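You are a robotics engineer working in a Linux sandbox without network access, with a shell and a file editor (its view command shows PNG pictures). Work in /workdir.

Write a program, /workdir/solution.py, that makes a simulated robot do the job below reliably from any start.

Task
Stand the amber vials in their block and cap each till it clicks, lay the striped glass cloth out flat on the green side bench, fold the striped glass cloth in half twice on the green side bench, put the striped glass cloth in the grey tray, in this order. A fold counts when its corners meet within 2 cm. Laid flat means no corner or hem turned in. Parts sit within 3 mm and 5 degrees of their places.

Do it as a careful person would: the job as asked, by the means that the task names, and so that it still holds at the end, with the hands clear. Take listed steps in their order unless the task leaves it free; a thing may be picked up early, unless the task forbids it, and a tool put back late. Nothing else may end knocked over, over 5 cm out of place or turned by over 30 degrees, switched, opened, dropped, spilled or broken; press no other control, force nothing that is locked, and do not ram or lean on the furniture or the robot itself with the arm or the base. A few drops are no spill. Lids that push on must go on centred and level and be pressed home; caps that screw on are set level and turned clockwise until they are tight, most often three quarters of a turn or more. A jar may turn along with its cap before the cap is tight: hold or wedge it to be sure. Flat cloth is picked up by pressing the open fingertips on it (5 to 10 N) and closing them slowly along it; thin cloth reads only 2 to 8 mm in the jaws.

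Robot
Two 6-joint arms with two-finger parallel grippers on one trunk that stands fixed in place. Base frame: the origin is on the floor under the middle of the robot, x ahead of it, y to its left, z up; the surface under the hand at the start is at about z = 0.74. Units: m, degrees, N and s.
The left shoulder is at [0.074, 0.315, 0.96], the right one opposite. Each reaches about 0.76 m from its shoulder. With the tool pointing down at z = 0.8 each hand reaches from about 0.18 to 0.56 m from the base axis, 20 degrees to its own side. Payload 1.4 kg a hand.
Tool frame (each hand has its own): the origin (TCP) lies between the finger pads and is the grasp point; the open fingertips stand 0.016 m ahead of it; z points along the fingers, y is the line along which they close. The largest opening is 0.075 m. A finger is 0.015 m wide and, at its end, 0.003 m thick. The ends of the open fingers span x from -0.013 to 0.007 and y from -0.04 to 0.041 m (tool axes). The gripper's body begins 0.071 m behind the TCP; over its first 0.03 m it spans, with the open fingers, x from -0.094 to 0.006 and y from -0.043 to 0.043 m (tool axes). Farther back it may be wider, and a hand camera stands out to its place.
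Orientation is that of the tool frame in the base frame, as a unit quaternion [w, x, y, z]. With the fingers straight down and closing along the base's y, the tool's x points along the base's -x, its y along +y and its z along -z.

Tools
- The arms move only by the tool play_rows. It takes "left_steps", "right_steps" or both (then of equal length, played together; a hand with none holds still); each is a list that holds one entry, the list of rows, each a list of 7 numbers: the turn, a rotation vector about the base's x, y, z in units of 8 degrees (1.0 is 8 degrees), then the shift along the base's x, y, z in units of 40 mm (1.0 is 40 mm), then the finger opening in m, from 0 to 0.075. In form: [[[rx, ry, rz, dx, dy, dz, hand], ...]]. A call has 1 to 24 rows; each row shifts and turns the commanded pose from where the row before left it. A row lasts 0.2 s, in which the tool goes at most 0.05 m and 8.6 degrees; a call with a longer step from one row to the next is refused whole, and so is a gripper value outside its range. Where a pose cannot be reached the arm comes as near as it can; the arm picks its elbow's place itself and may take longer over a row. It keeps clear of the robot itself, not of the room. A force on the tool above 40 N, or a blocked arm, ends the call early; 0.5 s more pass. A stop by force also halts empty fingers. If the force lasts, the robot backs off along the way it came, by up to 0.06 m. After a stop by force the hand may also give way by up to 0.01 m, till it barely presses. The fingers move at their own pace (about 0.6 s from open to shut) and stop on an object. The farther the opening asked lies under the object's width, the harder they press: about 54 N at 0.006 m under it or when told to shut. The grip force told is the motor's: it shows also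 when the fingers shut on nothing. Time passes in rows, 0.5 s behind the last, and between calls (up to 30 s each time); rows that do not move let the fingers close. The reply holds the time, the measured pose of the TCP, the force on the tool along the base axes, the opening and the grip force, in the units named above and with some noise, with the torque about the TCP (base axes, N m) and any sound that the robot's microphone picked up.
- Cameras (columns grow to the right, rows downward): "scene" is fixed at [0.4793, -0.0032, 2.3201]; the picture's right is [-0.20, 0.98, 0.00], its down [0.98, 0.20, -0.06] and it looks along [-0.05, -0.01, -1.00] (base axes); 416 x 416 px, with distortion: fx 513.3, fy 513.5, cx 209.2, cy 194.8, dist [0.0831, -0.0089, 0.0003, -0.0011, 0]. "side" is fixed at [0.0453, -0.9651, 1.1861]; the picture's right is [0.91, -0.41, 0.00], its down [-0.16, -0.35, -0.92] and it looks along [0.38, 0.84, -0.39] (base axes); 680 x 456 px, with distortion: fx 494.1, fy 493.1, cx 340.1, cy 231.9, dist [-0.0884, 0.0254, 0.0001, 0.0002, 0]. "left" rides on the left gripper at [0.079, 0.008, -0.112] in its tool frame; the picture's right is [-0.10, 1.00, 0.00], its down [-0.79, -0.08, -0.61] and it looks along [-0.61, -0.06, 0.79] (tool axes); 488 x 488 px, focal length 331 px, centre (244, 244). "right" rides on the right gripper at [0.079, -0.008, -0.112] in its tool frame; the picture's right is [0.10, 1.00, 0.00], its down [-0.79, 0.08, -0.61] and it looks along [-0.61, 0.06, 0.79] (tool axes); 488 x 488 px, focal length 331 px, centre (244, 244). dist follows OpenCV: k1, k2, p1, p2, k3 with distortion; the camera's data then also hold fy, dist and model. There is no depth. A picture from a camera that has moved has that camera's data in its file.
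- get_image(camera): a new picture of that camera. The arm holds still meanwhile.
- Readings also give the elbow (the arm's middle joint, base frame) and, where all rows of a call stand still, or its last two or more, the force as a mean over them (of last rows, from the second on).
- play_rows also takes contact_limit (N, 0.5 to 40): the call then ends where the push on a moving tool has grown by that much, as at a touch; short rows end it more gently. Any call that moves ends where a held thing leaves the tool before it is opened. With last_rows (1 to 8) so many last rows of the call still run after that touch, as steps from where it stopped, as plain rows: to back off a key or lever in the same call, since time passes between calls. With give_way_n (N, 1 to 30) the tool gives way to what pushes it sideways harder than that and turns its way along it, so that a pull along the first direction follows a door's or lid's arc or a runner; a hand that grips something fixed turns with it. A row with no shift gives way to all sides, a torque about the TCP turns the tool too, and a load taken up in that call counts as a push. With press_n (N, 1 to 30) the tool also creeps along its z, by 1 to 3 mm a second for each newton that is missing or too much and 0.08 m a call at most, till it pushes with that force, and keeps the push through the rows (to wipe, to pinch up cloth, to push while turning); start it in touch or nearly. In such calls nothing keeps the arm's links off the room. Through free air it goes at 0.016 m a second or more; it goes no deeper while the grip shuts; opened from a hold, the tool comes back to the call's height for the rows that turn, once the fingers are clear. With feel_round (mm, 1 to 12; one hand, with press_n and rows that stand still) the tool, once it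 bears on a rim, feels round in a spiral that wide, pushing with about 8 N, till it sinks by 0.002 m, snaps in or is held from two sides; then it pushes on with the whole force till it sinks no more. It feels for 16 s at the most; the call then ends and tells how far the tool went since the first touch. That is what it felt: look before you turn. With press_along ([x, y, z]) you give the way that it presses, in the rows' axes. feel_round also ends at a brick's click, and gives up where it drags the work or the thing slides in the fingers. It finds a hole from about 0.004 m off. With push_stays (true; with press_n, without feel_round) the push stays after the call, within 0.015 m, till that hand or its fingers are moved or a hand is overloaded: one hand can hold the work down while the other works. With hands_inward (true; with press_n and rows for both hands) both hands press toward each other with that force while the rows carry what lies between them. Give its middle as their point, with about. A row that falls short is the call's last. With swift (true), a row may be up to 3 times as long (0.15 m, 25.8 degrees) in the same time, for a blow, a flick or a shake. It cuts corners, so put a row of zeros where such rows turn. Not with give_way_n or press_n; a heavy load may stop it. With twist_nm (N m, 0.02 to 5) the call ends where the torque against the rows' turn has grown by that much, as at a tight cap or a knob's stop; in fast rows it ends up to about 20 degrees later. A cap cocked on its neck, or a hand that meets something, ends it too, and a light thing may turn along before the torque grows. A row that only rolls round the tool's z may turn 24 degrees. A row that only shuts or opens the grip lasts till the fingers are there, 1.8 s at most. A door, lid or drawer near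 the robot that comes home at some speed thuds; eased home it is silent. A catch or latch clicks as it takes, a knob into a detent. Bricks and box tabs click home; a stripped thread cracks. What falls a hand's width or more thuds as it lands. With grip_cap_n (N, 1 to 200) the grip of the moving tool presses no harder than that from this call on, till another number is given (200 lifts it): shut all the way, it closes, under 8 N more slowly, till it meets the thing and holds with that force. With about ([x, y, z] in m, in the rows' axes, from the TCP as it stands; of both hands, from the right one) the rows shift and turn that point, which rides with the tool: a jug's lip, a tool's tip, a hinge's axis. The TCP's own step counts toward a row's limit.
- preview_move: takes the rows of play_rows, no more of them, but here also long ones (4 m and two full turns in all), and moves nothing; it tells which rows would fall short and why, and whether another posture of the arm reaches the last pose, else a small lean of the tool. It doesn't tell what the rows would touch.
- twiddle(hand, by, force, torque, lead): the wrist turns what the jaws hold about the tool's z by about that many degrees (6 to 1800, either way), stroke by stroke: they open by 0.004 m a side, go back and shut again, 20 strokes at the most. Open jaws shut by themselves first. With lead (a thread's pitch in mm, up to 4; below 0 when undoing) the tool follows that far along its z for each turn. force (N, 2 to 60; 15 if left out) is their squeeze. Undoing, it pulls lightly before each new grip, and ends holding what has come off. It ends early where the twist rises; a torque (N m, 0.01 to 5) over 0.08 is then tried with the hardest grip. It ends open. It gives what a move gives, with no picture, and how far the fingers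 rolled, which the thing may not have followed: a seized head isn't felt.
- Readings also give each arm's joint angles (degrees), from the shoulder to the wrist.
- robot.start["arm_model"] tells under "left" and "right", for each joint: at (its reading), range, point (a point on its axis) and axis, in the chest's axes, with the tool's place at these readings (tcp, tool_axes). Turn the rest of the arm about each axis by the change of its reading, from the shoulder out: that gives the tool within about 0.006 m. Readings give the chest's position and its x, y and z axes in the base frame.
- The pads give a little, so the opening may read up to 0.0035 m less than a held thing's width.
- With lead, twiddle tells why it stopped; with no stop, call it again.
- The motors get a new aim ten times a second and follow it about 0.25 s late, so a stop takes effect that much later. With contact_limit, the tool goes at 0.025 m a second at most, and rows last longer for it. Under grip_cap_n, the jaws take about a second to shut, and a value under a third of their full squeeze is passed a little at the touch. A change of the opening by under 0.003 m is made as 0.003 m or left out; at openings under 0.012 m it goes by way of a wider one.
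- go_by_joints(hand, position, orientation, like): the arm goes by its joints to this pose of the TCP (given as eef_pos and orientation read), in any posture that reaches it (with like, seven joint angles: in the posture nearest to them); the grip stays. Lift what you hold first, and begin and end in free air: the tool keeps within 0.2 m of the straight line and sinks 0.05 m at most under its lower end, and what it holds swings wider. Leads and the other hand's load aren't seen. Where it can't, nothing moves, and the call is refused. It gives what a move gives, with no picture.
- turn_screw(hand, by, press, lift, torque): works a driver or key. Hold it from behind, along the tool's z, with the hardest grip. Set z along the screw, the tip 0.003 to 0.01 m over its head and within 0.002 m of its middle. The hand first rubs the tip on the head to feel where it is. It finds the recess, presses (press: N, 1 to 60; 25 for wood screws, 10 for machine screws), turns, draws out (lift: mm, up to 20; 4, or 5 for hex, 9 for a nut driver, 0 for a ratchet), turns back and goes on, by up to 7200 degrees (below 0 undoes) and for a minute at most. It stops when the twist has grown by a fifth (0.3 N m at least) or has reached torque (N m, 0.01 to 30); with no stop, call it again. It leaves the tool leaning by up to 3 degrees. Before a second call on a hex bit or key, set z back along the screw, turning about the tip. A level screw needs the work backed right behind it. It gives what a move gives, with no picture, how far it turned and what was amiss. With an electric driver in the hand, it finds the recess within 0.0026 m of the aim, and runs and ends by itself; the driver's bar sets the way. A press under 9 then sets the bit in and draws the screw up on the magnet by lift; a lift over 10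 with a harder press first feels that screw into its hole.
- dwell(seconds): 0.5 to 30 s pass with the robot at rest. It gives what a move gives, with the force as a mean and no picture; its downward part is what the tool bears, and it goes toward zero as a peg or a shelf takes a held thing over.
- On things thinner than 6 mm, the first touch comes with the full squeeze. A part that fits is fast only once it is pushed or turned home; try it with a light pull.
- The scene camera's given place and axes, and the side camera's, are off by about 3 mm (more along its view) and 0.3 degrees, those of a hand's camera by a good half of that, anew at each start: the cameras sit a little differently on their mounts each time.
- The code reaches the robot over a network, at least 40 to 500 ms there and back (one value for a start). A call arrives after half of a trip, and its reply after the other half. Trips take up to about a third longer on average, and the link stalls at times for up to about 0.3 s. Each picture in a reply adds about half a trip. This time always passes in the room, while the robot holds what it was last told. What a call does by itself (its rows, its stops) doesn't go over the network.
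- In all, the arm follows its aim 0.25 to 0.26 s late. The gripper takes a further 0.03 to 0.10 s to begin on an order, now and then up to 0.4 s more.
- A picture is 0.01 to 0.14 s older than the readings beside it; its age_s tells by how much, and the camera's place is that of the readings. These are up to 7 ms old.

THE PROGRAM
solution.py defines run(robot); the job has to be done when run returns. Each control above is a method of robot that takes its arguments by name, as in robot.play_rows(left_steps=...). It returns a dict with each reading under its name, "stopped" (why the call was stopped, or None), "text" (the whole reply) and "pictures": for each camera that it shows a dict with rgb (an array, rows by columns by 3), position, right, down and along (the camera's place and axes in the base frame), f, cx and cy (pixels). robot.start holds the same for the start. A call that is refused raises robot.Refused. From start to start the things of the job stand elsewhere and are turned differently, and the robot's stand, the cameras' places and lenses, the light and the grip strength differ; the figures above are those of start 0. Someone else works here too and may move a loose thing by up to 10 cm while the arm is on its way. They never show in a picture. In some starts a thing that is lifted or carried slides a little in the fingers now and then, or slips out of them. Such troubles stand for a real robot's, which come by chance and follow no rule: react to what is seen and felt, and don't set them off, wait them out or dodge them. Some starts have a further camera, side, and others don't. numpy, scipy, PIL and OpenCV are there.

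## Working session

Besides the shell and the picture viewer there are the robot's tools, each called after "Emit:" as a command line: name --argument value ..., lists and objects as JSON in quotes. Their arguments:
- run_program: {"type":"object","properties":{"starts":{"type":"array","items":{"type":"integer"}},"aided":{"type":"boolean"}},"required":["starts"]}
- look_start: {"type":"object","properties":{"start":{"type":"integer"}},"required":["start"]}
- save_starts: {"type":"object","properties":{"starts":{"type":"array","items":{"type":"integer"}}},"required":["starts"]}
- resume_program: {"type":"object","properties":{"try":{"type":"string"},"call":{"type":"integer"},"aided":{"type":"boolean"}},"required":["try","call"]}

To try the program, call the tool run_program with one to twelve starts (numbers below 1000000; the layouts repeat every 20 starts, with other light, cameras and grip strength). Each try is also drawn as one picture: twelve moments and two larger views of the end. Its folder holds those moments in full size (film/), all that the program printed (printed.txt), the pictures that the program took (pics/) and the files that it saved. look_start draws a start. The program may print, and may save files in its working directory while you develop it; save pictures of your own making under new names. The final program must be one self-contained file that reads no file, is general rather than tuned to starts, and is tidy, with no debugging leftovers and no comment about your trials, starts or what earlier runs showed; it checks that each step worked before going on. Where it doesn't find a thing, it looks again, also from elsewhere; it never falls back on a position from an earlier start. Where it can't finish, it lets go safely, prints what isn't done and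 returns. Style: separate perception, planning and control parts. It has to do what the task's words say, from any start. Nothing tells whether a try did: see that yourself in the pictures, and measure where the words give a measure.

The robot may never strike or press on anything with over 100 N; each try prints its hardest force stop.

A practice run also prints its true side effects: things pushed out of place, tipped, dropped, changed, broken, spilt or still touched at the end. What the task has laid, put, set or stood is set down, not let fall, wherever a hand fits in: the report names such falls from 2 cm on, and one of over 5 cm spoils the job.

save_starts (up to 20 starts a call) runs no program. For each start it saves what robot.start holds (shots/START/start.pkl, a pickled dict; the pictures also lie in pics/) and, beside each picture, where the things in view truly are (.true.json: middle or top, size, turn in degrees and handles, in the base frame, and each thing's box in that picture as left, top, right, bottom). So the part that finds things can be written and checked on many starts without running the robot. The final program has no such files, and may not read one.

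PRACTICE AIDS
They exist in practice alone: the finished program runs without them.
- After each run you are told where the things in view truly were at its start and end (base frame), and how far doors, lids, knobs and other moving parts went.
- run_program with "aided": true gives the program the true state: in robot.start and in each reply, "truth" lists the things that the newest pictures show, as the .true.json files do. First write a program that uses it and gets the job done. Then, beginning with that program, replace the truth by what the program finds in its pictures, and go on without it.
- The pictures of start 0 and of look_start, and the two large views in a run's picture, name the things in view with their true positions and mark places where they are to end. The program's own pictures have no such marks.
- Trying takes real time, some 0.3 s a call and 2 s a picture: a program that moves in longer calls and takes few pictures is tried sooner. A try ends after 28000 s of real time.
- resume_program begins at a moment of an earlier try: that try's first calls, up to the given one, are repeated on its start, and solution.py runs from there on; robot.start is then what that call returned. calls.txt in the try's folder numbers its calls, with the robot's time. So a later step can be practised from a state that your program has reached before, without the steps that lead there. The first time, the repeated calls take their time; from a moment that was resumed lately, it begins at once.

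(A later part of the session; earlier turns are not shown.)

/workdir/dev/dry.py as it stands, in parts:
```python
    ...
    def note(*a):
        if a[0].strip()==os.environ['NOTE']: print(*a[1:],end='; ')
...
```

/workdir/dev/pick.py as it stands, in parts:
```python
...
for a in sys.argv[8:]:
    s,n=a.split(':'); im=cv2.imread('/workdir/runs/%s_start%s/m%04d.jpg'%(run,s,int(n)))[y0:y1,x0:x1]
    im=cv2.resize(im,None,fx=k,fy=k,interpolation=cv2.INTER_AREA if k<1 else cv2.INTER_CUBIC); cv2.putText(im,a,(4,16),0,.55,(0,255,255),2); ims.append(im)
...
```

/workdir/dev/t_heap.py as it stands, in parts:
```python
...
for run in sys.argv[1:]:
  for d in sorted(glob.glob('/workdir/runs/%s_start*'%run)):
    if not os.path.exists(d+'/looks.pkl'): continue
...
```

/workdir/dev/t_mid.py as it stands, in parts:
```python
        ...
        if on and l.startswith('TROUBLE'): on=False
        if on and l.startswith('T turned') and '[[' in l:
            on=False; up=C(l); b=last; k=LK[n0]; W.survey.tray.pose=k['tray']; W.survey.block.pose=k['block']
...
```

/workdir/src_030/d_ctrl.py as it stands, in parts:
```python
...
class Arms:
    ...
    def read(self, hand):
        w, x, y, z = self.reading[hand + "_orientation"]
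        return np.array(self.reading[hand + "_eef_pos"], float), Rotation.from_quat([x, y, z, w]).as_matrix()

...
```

View /workdir/dev/m0.png

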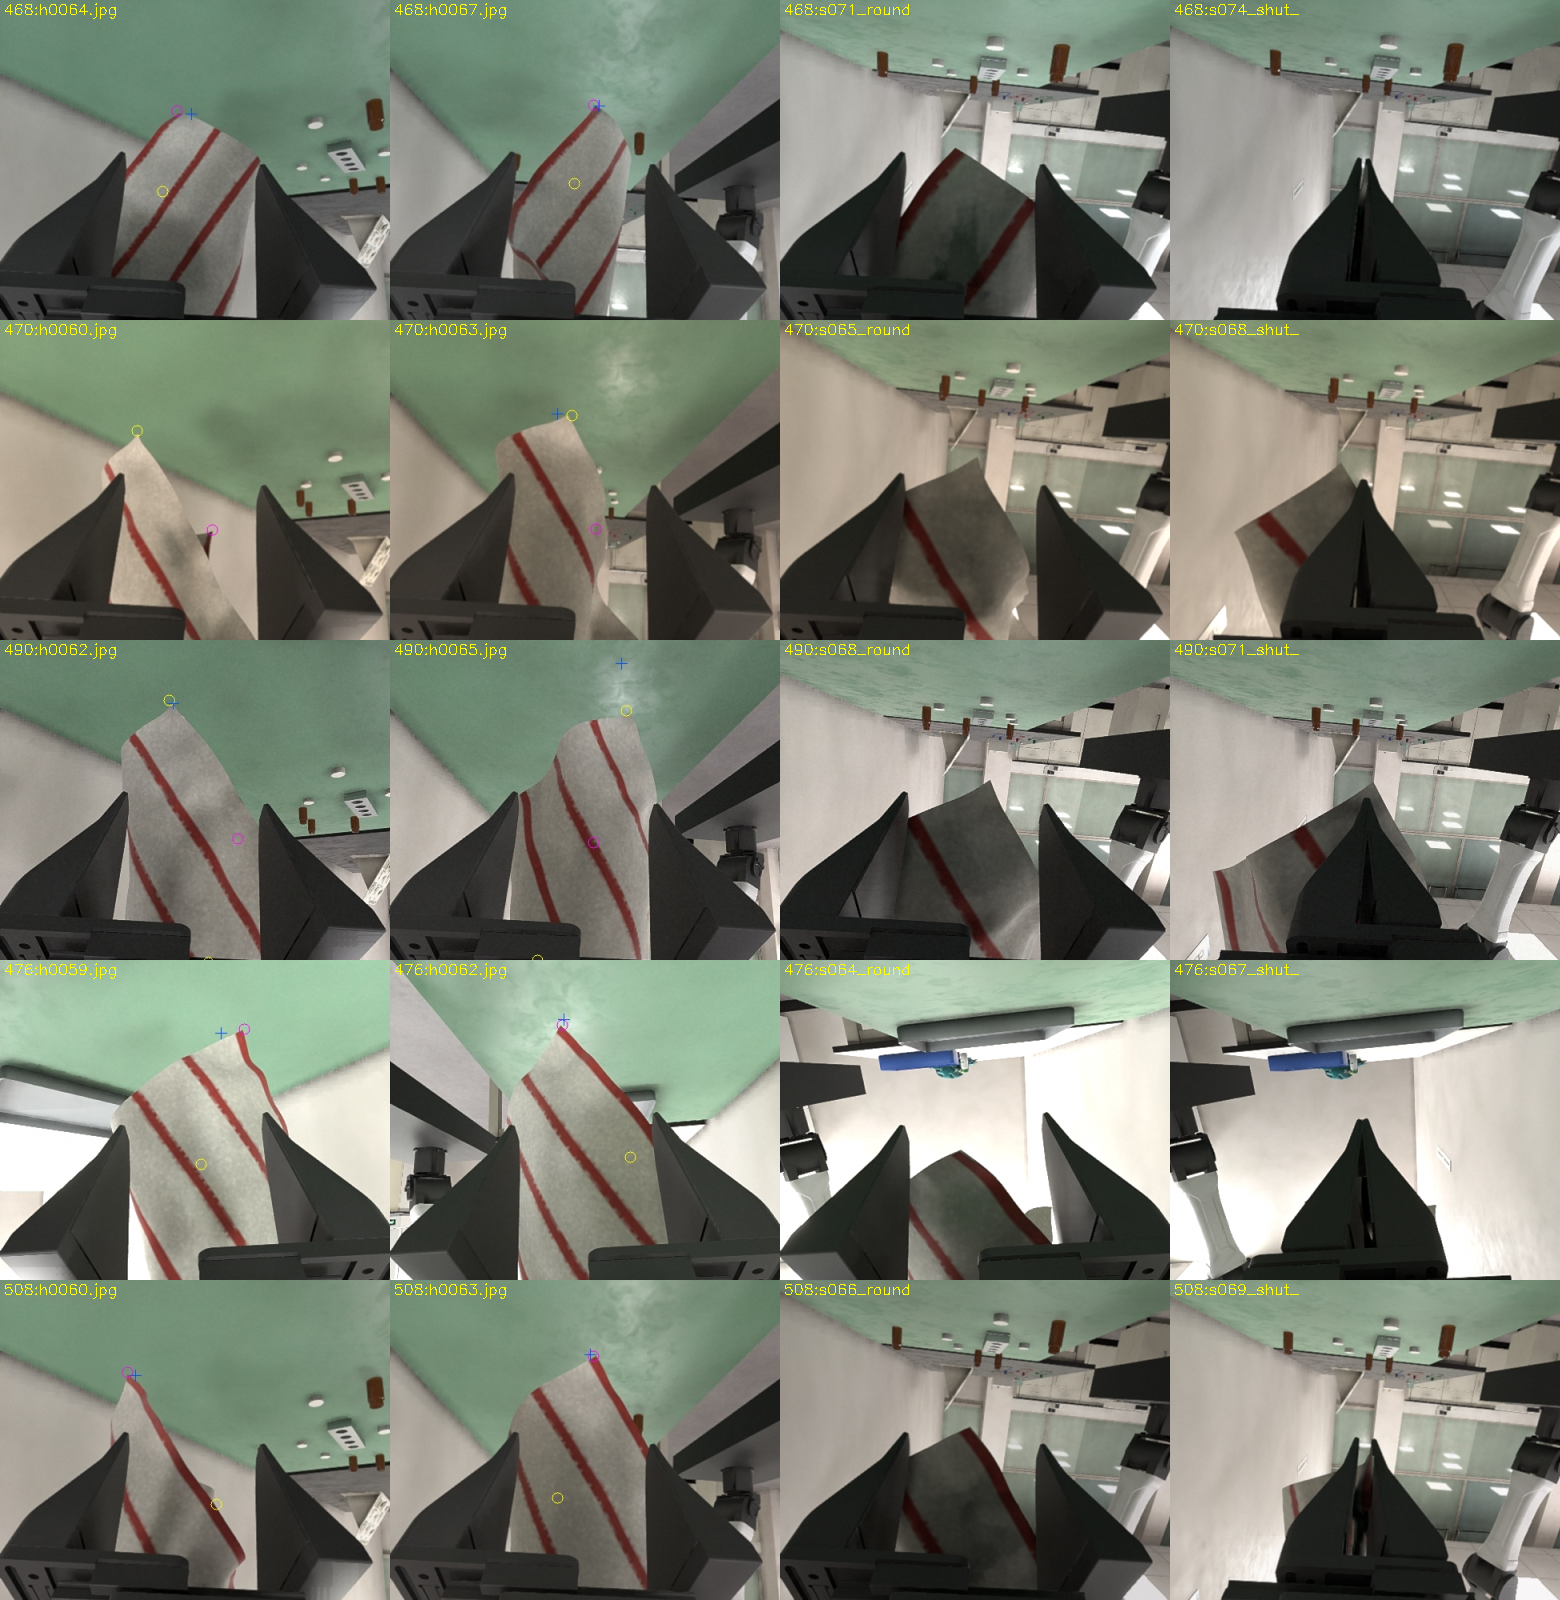

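```bash
cd /workdir; python3 dev/t_f3.py 031 | cut -c1-200; for s in 468 476 490 508 516 498; do echo == $s; awk '/^FOLD 1/{on=1} /^DONE/{on=0} on' runs/031_start$s/note.txt | grep -E "^T (look|laid|over|carried)|offset|edges|measures|lifted" | cut -c1-170 | sed 's/ d01,32,03,12,02,13//; s/ top / /'; done
```

```text
031_start468 #207 0.018 B op 6.0 edge-c -3 hem-c -1 bottom moved [0,2] top-bottom [0,-15,4] [4,-8,4] at  [ 0. -1. 13.]
031_start476 #227 0.018 B op 2.2 edge-c -2 hem-c 0 bottom moved [2,-11] top-bottom [-19,-18,4] [-10,0,6] at  [ 5. -9. 36.]
031_start490 #432 0.03 A op 4.0 edge-c -3 hem-c -3 bottom moved [3,-1] top-bottom [-2,-4,4] [-12,-9,10] at  [ 1.  2. 11.]
031_start508 #224 0.0 B op 6.3 edge-c -2 hem-c -3 bottom moved [4,0] top-bottom [-10,-16,20] [-6,-10,10] at  [ 1. -2. 14.]
031_start516 #272 0.0 B op 3.7 edge-c 0 hem-c 2 bottom moved [0,-13] top-bottom [-6,-11,10] [0,-5,7] at  [  2. -11.  40.]
== 468
  lifted ('l', 0.002) ('r', 0.0022)
T look # 172 t None [[454,344,745],[441,341,741],[450,-133,741],[455,-132,741]] 0.5 0.759 13 5 476 474 477 473
  measures [164. 167. 168. 169. 165.] [474. 477. 478.] [-1.  3.] [173. 480.] [0.94 0.9  0.89 0.87] 10
  measures [164. 167. 168. 169. 165.] [474. 477. 478.] [-1.  3.] [173. 480.] [0.94 0.9  0.89 0.87] 10
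  measures [164. 167. 168. 169. 165.] [474. 477. 478.] [-1.  3.] [173. 480.] [0.94 0.9  0.89 0.87] 10
  lifted ('l', 0.006)
  edges [11, 10, 10, 10, 11, 11, 11, 11, 10, 11, 11, 10, 10, 10, 11, 11, 11, 14, 14, 15, 15, 15, 15, 15, 14, 13, 13, 13, 12, 12, 11, 10]
T over # 187 t None [[457,333,745],[445,330,741],[446,266,789],[448,267,795]] 0.26 0.804 13 6 83 80 80 83
  offset 10.5
T laid # 192 t None [[456,340,744],[445,338,741],[447,285,756],[448,288,769]] 0.26 0.791 11 13 58 55 57 57
T look # 207 t 298.0 [[453,345,748],[442,343,741],[448,329,749],[451,336,749]] 0.26 0.765 13 7 9 17 16 13
  measures [181. 173. 173. 171. 170.] [242. 243. 242.] [-2. -3.] [181. 246.] [0.8  0.93 0.84 0.74] 6
  measures [181. 173. 173. 171. 170.] [242. 243. 242.] [-2. -3.] [181. 246.] [0.8  0.93 0.84 0.74] 6
  lifted 0.0027
T carried # 233 t None [[485,145,747],[475,145,741],[476,118,753],[480,125,754]] 0.25 0.826 11 8 21 29 29 24
T laid # 236 t None [[476,-45,752],[467,-45,745],[468,-77,757],[471,-70,757]] 0.26 0.771 11 7 25 34 33 28
T look # 249 t None [[476,-46,752],[467,-46,745],[468,-77,757],[471,-70,757]] 0.27 0.762 11 7 25 33 32 27
  measures [179. 174. 175. 174. 172.] [255. 253. 253.] [-1. -2.] [180. 257.] [0.48 0.93 0.8  0.61] 8
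  measures [179. 174. 175. 174. 172.] [255. 253. 253.] [-1. -2.] [180. 257.] [0.48 0.93 0.8  0.61] 8
  measures [179. 174. 175. 174. 172.] [255. 253. 253.] [-1. -2.] [180. 257.] [0.48 0.93 0.8  0.61] 8
== 476
  lifted ('l', 0.0022) ('r', 0.0022)
T look # 194 t 316.3 [[452,-139,750],[448,-130,746],[446,337,741],[449,336,746]] 0.51 0.757 10 5 475 467 476 466
  measures [168. 166. 166. 165. 165.] [474. 473. 478.] [-5. -0.] [186. 480.] [-0.02  0.76  0.87  0.89] 19
  measures [168. 166. 166. 165. 165.] [474. 473. 478.] [-5. -0.] [186. 480.] [-0.02  0.76  0.87  0.89] 19
  measures [168. 166. 166. 165. 165.] [474. 473. 478.] [-5. -0.] [186. 480.] [-0.02  0.76  0.87  0.89] 19
  lifted ('l', 0.0022)
  edges [15, 14, 14, 14, 11, 10, 10, 9, 9, 9, 9, 9, 10, 10, 10, 10, 10, 11, 11, 11, 12, 12, 12, 12, 13, 13, 13, 13, 13, 13, 13, 13]
T over # 207 t None [[441,286,801],[416,234,792],[446,326,741],[450,324,746]] 0.26 0.801 58 6 67 109 72 106
  offset 11.3
T laid # 212 t None [[445,293,799],[419,247,792],[447,327,741],[451,324,746]] 0.26 0.799 53 7 61 98 67 95
T look # 227 t 363.5 [[439,326,750],[430,307,747],[447,327,741],[451,324,746]] 0.26 0.78 21 7 12 26 12 27
  measures [182. 168. 166. 166. 171.] [243. 238. 241.] [-4. -7.] [181. 249.] [0.32 0.72 0.35 0.54] 13
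  measures [182. 168. 166. 166. 171.] [243. 238. 241.] [-4. -7.] [181. 249.] [0.32 0.72 0.35 0.54] 13
== 490
  lifted ('l', 0.0023) ('r', 0.0021)
T look # 404 t None [[454,-136,746],[444,-136,747],[449,339,741],[451,337,742]] 0.5 0.757 10 3 473 475 475 473
  measures [161. 162. 164. 167. 166.] [469. 470. 476.] [-4.  3.] [171. 475.] [0.95 0.72 0.88 0.94] 12
  measures [161. 162. 164. 167. 166.] [469. 470. 476.] [-4.  3.] [171. 475.] [0.95 0.72 0.88 0.94] 12
  measures [161. 162. 164. 167. 166.] [469. 470. 476.] [-4.  3.] [171. 475.] [0.95 0.72 0.88 0.94] 12
  lifted ('l', 0.004)
  edges [15, 10, 7, 6, 5, 5, 5, 5, 5, 5, 4, 4, 4, 4, 4, 4, 4, 4, 4, 4, 4, 3, 3, 3, 3, 3, 2]
T over # 420 t None [[447,279,799],[430,272,803],[453,334,741],[455,332,744]] 0.26 0.806 18 4 76 90 80 87
  offset 4.0
T laid # 423 t None [[448,309,772],[432,304,774],[453,336,741],[455,335,743]] 0.26 0.792 16 3 39 50 41 49
T look # 432 t None [[451,333,745],[441,328,751],[452,338,741],[454,336,742]] 0.26 0.762 12 3 5 17 6 17
  measures [175. 173. 172. 171. 170.] [238. 240. 239.] [-6. -5.] [175. 243.] [0.8  0.9  0.7  0.93] 8
  measures [175. 173. 172. 171. 170.] [238. 240. 239.] [-6. -5.] [175. 243.] [0.8  0.9  0.7  0.93] 8
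  lifted 0.0029
T carried # 454 t None [[476,124,748],[467,119,749],[478,142,741],[479,140,742]] 0.25 0.825 10 2 17 26 19 25
T laid # 457 t None [[477,-71,750],[470,-78,751],[481,-50,745],[482,-50,747]] 0.27 0.768 9 2 21 30 21 30
T look # 466 t None [[477,-71,750],[470,-77,751],[481,-50,745],[482,-50,747]] 0.27 0.766 9 2 21 29 21 29
  measures [176. 172. 173. 173. 173.] [252. 250. 246.] [ 1. -5.] [181. 252.] [0.59 0.91 0.73 0.71] 6
  measures [176. 172. 173. 173. 173.] [252. 250. 246.] [ 1. -5.] [181. 252.] [0.59 0.91 0.73 0.71] 6
  measures [176. 172. 173. 173. 173.] [252. 250. 246.] [ 1. -5.] [181. 252.] [0.59 0.91 0.73 0.71] 6
== 508
  lifted ('l', 0.0021) ('r', 0.0023)
T look # 188 t None [[446,348,741],[450,343,741],[458,-126,743],[455,-130,741]] 0.5 0.757 6 5 478 469 474 473
  measures [168. 166. 168. 168. 166.] [470. 473. 478.] [-2.  6.] [173. 478.] [0.89 0.94 0.97 0.85] 14
  measures [168. 166. 168. 168. 166.] [470. 473. 478.] [-2.  6.] [173. 478.] [0.89 0.94 0.97 0.85] 14
  measures [168. 166. 168. 168. 166.] [470. 473. 478.] [-2.  6.] [173. 478.] [0.89 0.94 0.97 0.85] 14
  lifted ('l', 0.0063)
  edges [7, 7, 8, 8, 8, 8, 8, 8, 8, 9, 10, 12, 13, 14, 14, 14, 14, 14, 13, 13, 12, 12, 11, 10, 9, 8, 8, 7, 7, 6, 6]
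T over # 204 t None [[448,339,743],[452,334,743],[446,282,797],[422,250,779]] 0.26 0.805 6 43 99 75 78 96
  offset 8.5
T laid # 209 t None [[451,344,744],[454,338,743],[444,306,776],[424,271,764]] 0.26 0.779 6 42 80 47 50 76
T look # 224 t 342.4 [[450,348,741],[453,343,742],[445,335,752],[442,330,761]] 0.27 0.767 5 10 28 15 17 25
  measures [175. 173. 174. 173.  29.] [241. 269. 242.] [-6. -5.] [178. 278.] [0.6  0.85 0.86 0.44] 34
  measures [175. 173. 174. 173.  29.] [241. 269. 242.] [-6. -5.] [178. 278.] [0.6  0.85 0.86 0.44] 34
== 516
  lifted ('l', 0.0024) ('r', 0.0024)
T look # 237 t None [[448,-140,743],[443,-141,743],[450,336,741],[453,332,746]] 0.5 0.759 5 7 472 477 476 473
  measures [167. 165. 168. 165. 162.] [475. 476. 477.] [-1.  1.] [173. 480.] [0.92 0.79 0.92 0.72] 9
  measures [167. 165. 168. 165. 162.] [475. 476. 477.] [-1.  1.] [173. 480.] [0.92 0.79 0.92 0.72] 9
  measures [167. 165. 168. 165. 162.] [475. 476. 477.] [-1.  1.] [173. 480.] [0.92 0.79 0.92 0.72] 9
  lifted ('l', 0.0037)
  edges [11, 9, 9, 9, 9, 9, 10, 12, 13, 13, 16, 17, 17, 18, 18, 18, 18, 18, 18, 18, 18, 18, 18, 17, 17, 17, 17, 16, 16, 16, 15, 15, 15]
T over # 254 t None [[451,278,793],[442,265,801],[451,322,741],[453,319,746]] 0.26 0.808 17 6 62 83 68 77
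  offset 16.0
T laid # 259 t None [[452,280,791],[443,268,799],[451,322,741],[453,319,746]] 0.26 0.809 17 6 59 79 65 74
T look # 272 t None [[452,316,750],[446,310,753],[451,323,741],[453,319,745]] 0.26 0.776 9 6 5 18 11 13
  measures [178. 172. 172. 172. 166.] [238. 235. 239.] [-3. -2.] [180. 240.] [0.58 0.88 0.74 0.63] 8
  measures [178. 172. 172. 172. 166.] [238. 235. 239.] [-3. -2.] [180. 240.] [0.58 0.88 0.74 0.63] 8
  lifted 0.0032
T carried # 296 t None [[464,108,749],[459,99,748],[465,126,741],[467,122,748]] 0.24 0.835 10 8 14 28 19 24
T laid # 299 t None [[462,-85,752],[458,-94,752],[465,-63,745],[465,-65,752]] 0.26 0.782 9 7 20 32 23 29
T look # 308 t None [[462,-86,752],[459,-95,752],[466,-64,745],[465,-66,752]] 0.27 0.767 9 7 20 32 23 29
  measures [181. 174. 174. 174. 173.] [255. 256. 253.] [-2. -4.] [183. 259.] [0.61 0.88 0.56 0.74] 8
  measures [181. 174. 174. 174. 173.] [255. 256. 253.] [-2. -4.] [183. 259.] [0.61 0.88 0.56 0.74] 8
  measures [181. 174. 174. 174. 173.] [255. 256. 253.] [-2. -4.] [183. 259.] [0.61 0.88 0.56 0.74] 8
== 498
  lifted ('l', 0.0019) ('r', 0.0022)
T look # 327 t None [[473,-142,744],[469,-135,742],[469,326,766],[471,326,768]] 0.51 0.77 8 2 468 461 468 461
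  measures [165. 163. 166. 166. 144.] [476. 470. 426.] [  1. -49.] [192. 508.] [ 0.    0.83  0.9  -0.51] 46
  measures [165. 163. 166. 166. 144.] [476. 470. 426.] [  1. -49.] [192. 508.] [ 0.    0.83  0.9  -0.51] 46
```

```bash
cd /workdir; cat > dev/f2s.py <<'E'
import glob,cv2,numpy as np,re,sys
rows=[]
for d in sorted(glob.glob('/workdir/runs/%s_start*'%sys.argv[1])):
    if len(sys.argv)>2 and d[-3:] not in sys.argv[2:]: continue
    L=open(d+'/note.txt',errors='ignore').read().split('\n'); row=None
    def pic(tag,n):
        fs=[f for f in glob.glob(d+'/s*_%s_left.png'%tag) if abs(int(re.findall(r's(\d+)_'+tag,f)[0])-n)<4]
        return cv2.resize(cv2.imread(fs[0])[:380,40:420],(280,280)) if fs else np.zeros((280,280,3),np.uint8)
    for l in L:
        if l.startswith('FOLD 2'): row=[]; head=l[7:]
        if row is not None and l.startswith(('T turned','T over','T laid')) and len(row)<3: row.append(pic(l.split()[1],int(l.split()[3])))
        if row is not None and l.startswith('T look'):
            im=cv2.imread(d+'/m%04d.jpg'%int(l.split()[3])); h,w=im.shape[:2]; b=cv2.resize(im[h//2-125:h//2+125,w//2-160:w//2+160],(358,280)); cv2.putText(b,d[-3:]+':'+l.split()[3]+' '+head,(4,20),0,.6,(0,255,255),2); row.append(b)
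        if row is not None and l.startswith('DONE'):
            r=np.hstack(row)[:,:1556]; rows.append(np.pad(r,((0,0),(0,1556-r.shape[1]),(0,0)))); row=None
cv2.imwrite('/workdir/dev/m0.png',np.vstack(rows[:6]))
E
python3 dev/f2s.py 031
```

```text
(no output)
```

View /workdir/dev/m0.png

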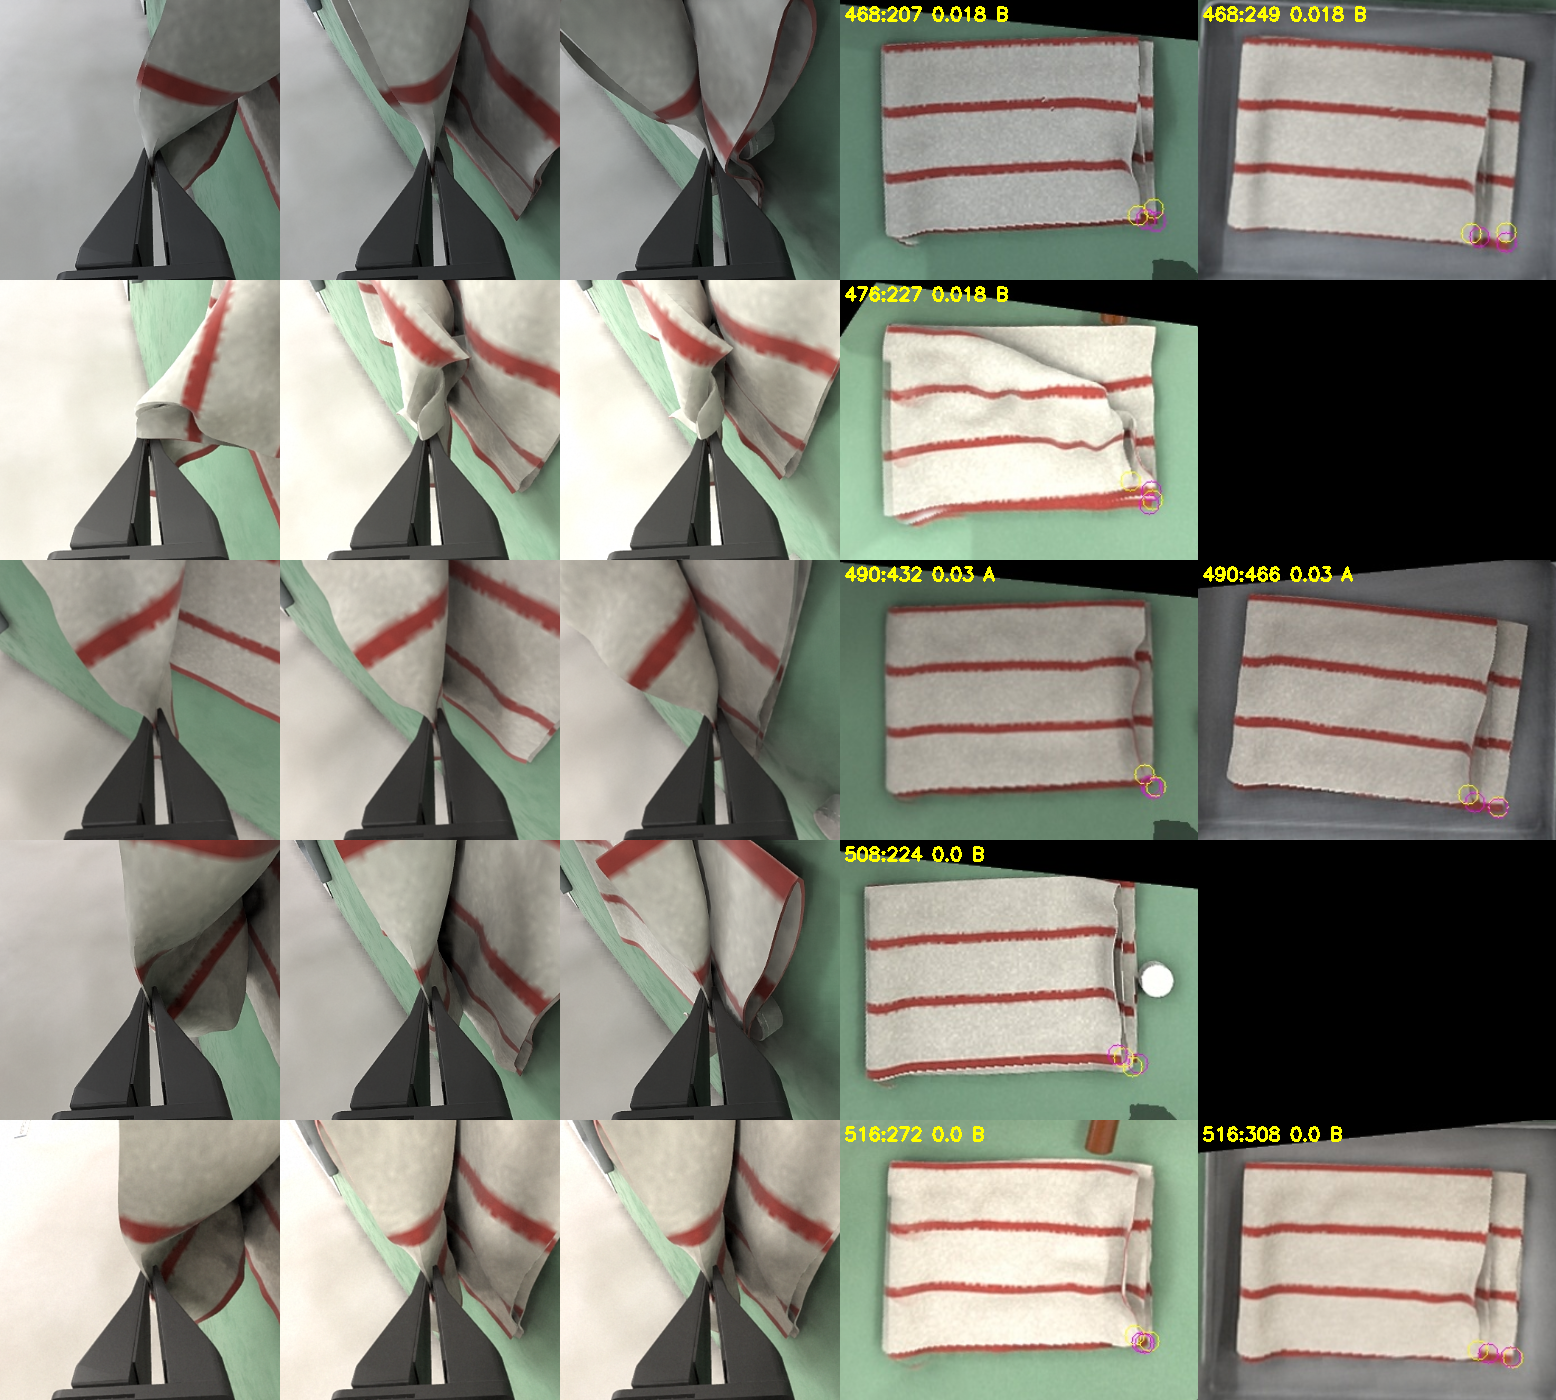

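```bash
cd /workdir; ls dev/heaps_*; cat dev/o1.txt dev/o2.txt; ls runs/02[789]_*/W.pkl runs/030_*/W.pkl | wc -l; grep -n -B3 -A3 "caught 0.0[123]" runs/031_start518/note.txt | cut -c1-200 | head -20; sed -n 1,40p runs/030_start410/note.txt | cut -c1-180
```

```text
dev/heaps_027.pkl
dev/heaps_028.pkl
48
88-  lowest 0 [426.  30. 943.] error [ 21. -52. -27.]
89-CATCH 0.008 0.015
90-T round # 226 t None [[415,39,946],[408,49,977],[464,5,1390],[375,34,1109]] 0.08 top 1.403 d01,32,03,12,02,13 33 296 167 419 447 136
91:  caught 0.0191 [-1. -1. -3.] apart 0.484
92-T shut # 229 t None [[446,37,939],[404,44,977],[463,5,1390],[378,22,1106]] 0.07 top 1.404 d01,32,03,12,02,13 57 296 180 419 452 133
93-T hanging # 237 t None [[436,33,1375],[324,27,1242],[368,39,1082],[341,96,1150]] 0.08 top 1.483 d01,32,03,12,02,13 173 92 252 166 300 116
94-T hanging # 240 t None [[436,33,1375],[324,27,1243],[368,39,1082],[340,97,1151]] 0.08 top 1.483 d01,32,03,12,02,13 173 94 251 167 300 116
--
102-  lowest 2 [398.  81. 878.] error [ -3. -10.   3.]
103-CATCH 0.008 0.028
104-T round # 258 t None [[424,26,1153],[345,88,1055],[403,53,878],[455,58,946]] 0.09 top 1.294 d01,32,03,12,02,13 140 85 211 189 277 157
105:  caught 0.0187 [-3.  0. -4.] apart 0.314
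106-T shut # 261 t None [[422,22,1153],[345,88,1054],[404,43,876],[421,57,947]] 0.09 top 1.292 d01,32,03,12,02,13 141 74 208 192 278 134
107-T hanging # 269 t None [[430,-35,1062],[365,16,992],[343,-15,1234],[348,-46,1423]] 0.1 top 1.478 d01,32,03,12,02,13 108 191 370 244 193 435
108-T hanging # 272 t None [[428,-22,1064],[354,11,991],[343,-17,1234],[348,-46,1422]] 0.11 top 1.478 d01,32,03,12,02,13 109 190 367 244 190 434
--
155-  USING TRUTH
156-CATCH 0.018 0.028
157-T round # 361 t None [[391,47,931],[449,2,1178],[442,105,997],[427,35,833]] 0.11 top 1.29 d01,32,03,12,02,13 257 178 105 208 101 347
158:  caught 0.0316 [ 3. -2. -1.] apart 0.349
survey [0.95 0.95 0.96 0.96 0.98 0.99 0.91 0.98 0.94 1.  ] [ 0.3918  0.6292 -0.0018] [ 0.5189 -0.1496 -0.4456] 0.1905603172737263 [-0.44  0.99]
CYCLE 32.5
tray [ 0.5178 -0.1486 -0.4402] 0 False
  rim 0.0028
tray [ 0.4433 -0.3355  0.0045] 0 False
T look # 47 t None [[516,213,741],[479,123,741],[381,224,754],[354,362,743]] 0.25 top 0.811 d01,32,03,12,02,13 97 141 220 141 136 269
Q 0.25 [ 97. 266. 109. 238.] [ 0.    0.12 -0.13 -0.03] 77 22 
V hang {'side': 0, 'merit': 2.4, 'm': [0.62], 'flip': False}
  pressed ('l', array([-3., -1.,  0.]), array([68., 18.]), 12.4)
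  lifted ('l', 0.0025)
T look # 72 t None [[452,12,741],[241,-56,741],[530,123,741],[582,316,759]] 0.41 top 0.779 d01,32,03,12,02,13 221 200 331 339 135 504
Q 0.41 [487. 173. 464.  32.] [0.  0.9 0.  0. ] 51 12 
V pair {'side': 0, 'merit': 5.5, 'm': [0.0, 0.9], 'flip': False}
  pressed ('l', array([-4., -1., -4.]), array([45., 18.]), 8.8) ('r', array([-1., -1.,  1.]), array([-3.,  1.]), 11.3)
  lifted ('l', 0.0025) ('r', 0.0022)
  taut 0.567 0.549
  lay -1.0 top 0.260 run 0.430
T look # 98 t None [[559,-32,741],[321,-240,758],[516,149,743],[303,314,744]] 0.57 top 0.777 d01,32,03,12,02,13 316 269 430 435 186 554
Q 0.55 [536. 307. 430.  39.] [ 0.    0.04  0.92 -0.11] 74 13 
V edge {'side': -1, 'merit': 1.6, 'm': [0.0, 0.92], 'flip': False}
  pressed ('l', array([ 0., -1., -0.]), array([-35.,   3.]), 10.4) ('r', array([0., 0., 0.]), array([-5., 18.]), 9.2)
  lifted ('l', 0.0025) ('r', 0.0025)
  taut 0.437 0.416
  lay 1.0 top 0.310 run 0.375
  pressed ('l', array([  5., -11.,   8.]), array([-77.,  41.]), 9.1) ('r', array([ 1., 15.,  2.]), array([-43.,  28.]), 9.4)
T look # 127 t None [[623,-164,743],[293,-118,741],[455,305,741],[635,301,742]] 0.82 top 0.772 d01,32,03,12,02,13 333 180 465 452 498 540
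Q 0.82 [463. 336. 464. 194.] [0.42 0.89 0.89 0.04] 45 54 
V edge {'side': 1, 'merit': 1.6, 'm': [0.42, 0.89], 'flip': False}
  pressed ('l', array([-1., -1., -1.]), array([-74.,  18.]), 11.6) ('r', array([-1.,  2.,  1.]), array([36., 18.]), 10.6)
  lifted ('l', 0.0025) ('r', 0.0022)
  taut 0.441 0.419
  lay -1.0 top 0.310 run 0.435
  pressed ('l', array([ 3., -7.,  1.]), array([-56.,   0.]), 9.6) ('r', array([ 3., 10.,  3.]), array([43.,  0.]), 9.1)
T look # 154 t None [[595,-159,743],[270,-158,742],[300,296,741],[566,306,743]] 0.92 top 0.762 d01,32,03,12,02,13 325 266 465 454 542 550
Q 0.92 [448. 324. 466. 281.] [0.18 0.91 0.93 0.79] 16 4 
V edge {'side': -1, 'merit': 4.0, 'm': [0.79, 0.93], 'flip': False}
  pressed ('l', array([ 0.,  1., -2.]), array([47., 18.]), 9.3) ('r', array([ 0., -0., -0.]), array([-43.,  21.]), 12.3)
  lifted ('l', 0.0022) ('r', 0.0025)
  taut 0.451 0.427
  lay 1.0 top 0.310 run 0.375
```

```bash
cd /workdir; ls; ls src src_030 dev; wc -l src/*.py; cat dev/mk.sh
```

```text
__pycache__
dev
pics
runs
shots
solution.py
src
src_018
src_020
src_022
src_023
src_026
src_028
src_029
src_030
start0
dev:
alt.py
cache
cal.pkl
cal.py
cal_true.pkl
crop.py
cs.py
dry.py
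e1.py
e10.py
e11.py
e12.py
e13.py
e14.py
e15.py
e16.py
e17.py
e18.py
e2.py
e27.py
e28.py
e29.py
e3.py
e30.py
e31.py
e4.py
e5.py
e6.py
e7.py
e8.py
e9.py
ed.py
f2s.py
grid.py
heaps_027.pkl
heaps_028.pkl
hs.py
k0.py
keep.py
ld.py
lib.py
looks.py
looks_018.pkl
m0.png
m1.png
m2.png
m3.png
m4.png
maps.py
maps_020.pkl
mk.sh
mo.py
mont.py
o1.txt
o2.txt
old_ctrl.py
p27.py
pic.py
pick.py
pnp.pkl
rp.py
sheet.py
sides.py
spheres.pkl
t_air.py
t_b.py
t_b2.py
t_body.py
t_body2.py
t_c.py
t_clear.py
t_col.py
t_cor.py
t_cor2.py
t_cross.py
t_cross2.py
t_cross3.py
t_d.py
t_diag.py
t_e.py
t_ear.py
t_edge.py
t_f.py
t_f1.py
t_f2.py
t_f3.py
t_fit.py
t_flat.py
t_fold.py
t_g.py
t_g2.py
t_h.py
t_hang.py
t_heap.py
t_hist.py
t_hung.py
t_iron.py
t_j.py
t_k.py
t_k2.py
t_lag.py
t_lay.py
t_lay2.py
t_look.py
t_m.py
t_map.py
t_mid.py
t_o.py
t_p.py
t_pair.py
t_pair2.py
t_pin.py
t_pinch.py
t_pnp.py
t_pol.py
t_pol2.py
t_probe.py
t_probe2.py
t_probe3.py
t_probe4.py
t_probe5.py
t_q1.py
t_q2.py
t_r2.py
t_roll.py
t_room.py
t_room2.py
t_s.py
t_seam.py
t_seam2.py
t_seam3.py
t_seam4.py
t_ser.py
t_set.py
t_slip.py
t_stiff.py
t_str.py
t_tail.py
t_tip.py
t_trunk.py
t_v.py
t_v2.py
t_w.py
t_x.py
t_z.py
t_z2.py
tickets
v.png
x_cloth.py
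x_core.py
x_log.py
z3.py
zoom.py

src:
a_geom.py
b_cam.py
b_survey.py
b_things.py
b_ucloth.py
c_plan.py
c_uplan.py
d_ctrl.py
d_ucloth.py
e_job.py
e_ucloth.py

src_030:
a_geom.py
b_cam.py
b_survey.py
b_things.py
b_ucloth.py
c_plan.py
c_uplan.py
d_ctrl.py
d_ucloth.py
e_job.py
e_ucloth.py
   214 src/a_geom.py
   165 src/b_cam.py
   220 src/b_survey.py
   146 src/b_things.py
   264 src/b_ucloth.py
   152 src/c_plan.py
   310 src/c_uplan.py
   169 src/d_ctrl.py
   182 src/d_ucloth.py
   373 src/e_job.py
   434 src/e_ucloth.py
  2629 total
#!/bin/bash
# mk.sh exp [rundir]: builds solution.py for an experiment
cd /workdir
cat src/a_geom.py src/b_cam.py src/b_survey.py src/b_things.py $(ls src/b_u*.py src/[c-e]_*.py 2>/dev/null) dev/x_log.py > solution.py
if [ -n "$2" ]; then python3 - "$2" >> solution.py <<'PY'
import pickle,sys
s=pickle.load(open(sys.argv[1]+'/log.pkl','rb'))[0][2]
print('START0=',repr(pickle.dumps(s)))
PY
fi
cat dev/$1.py >> solution.py
python3 -m py_compile solution.py
```

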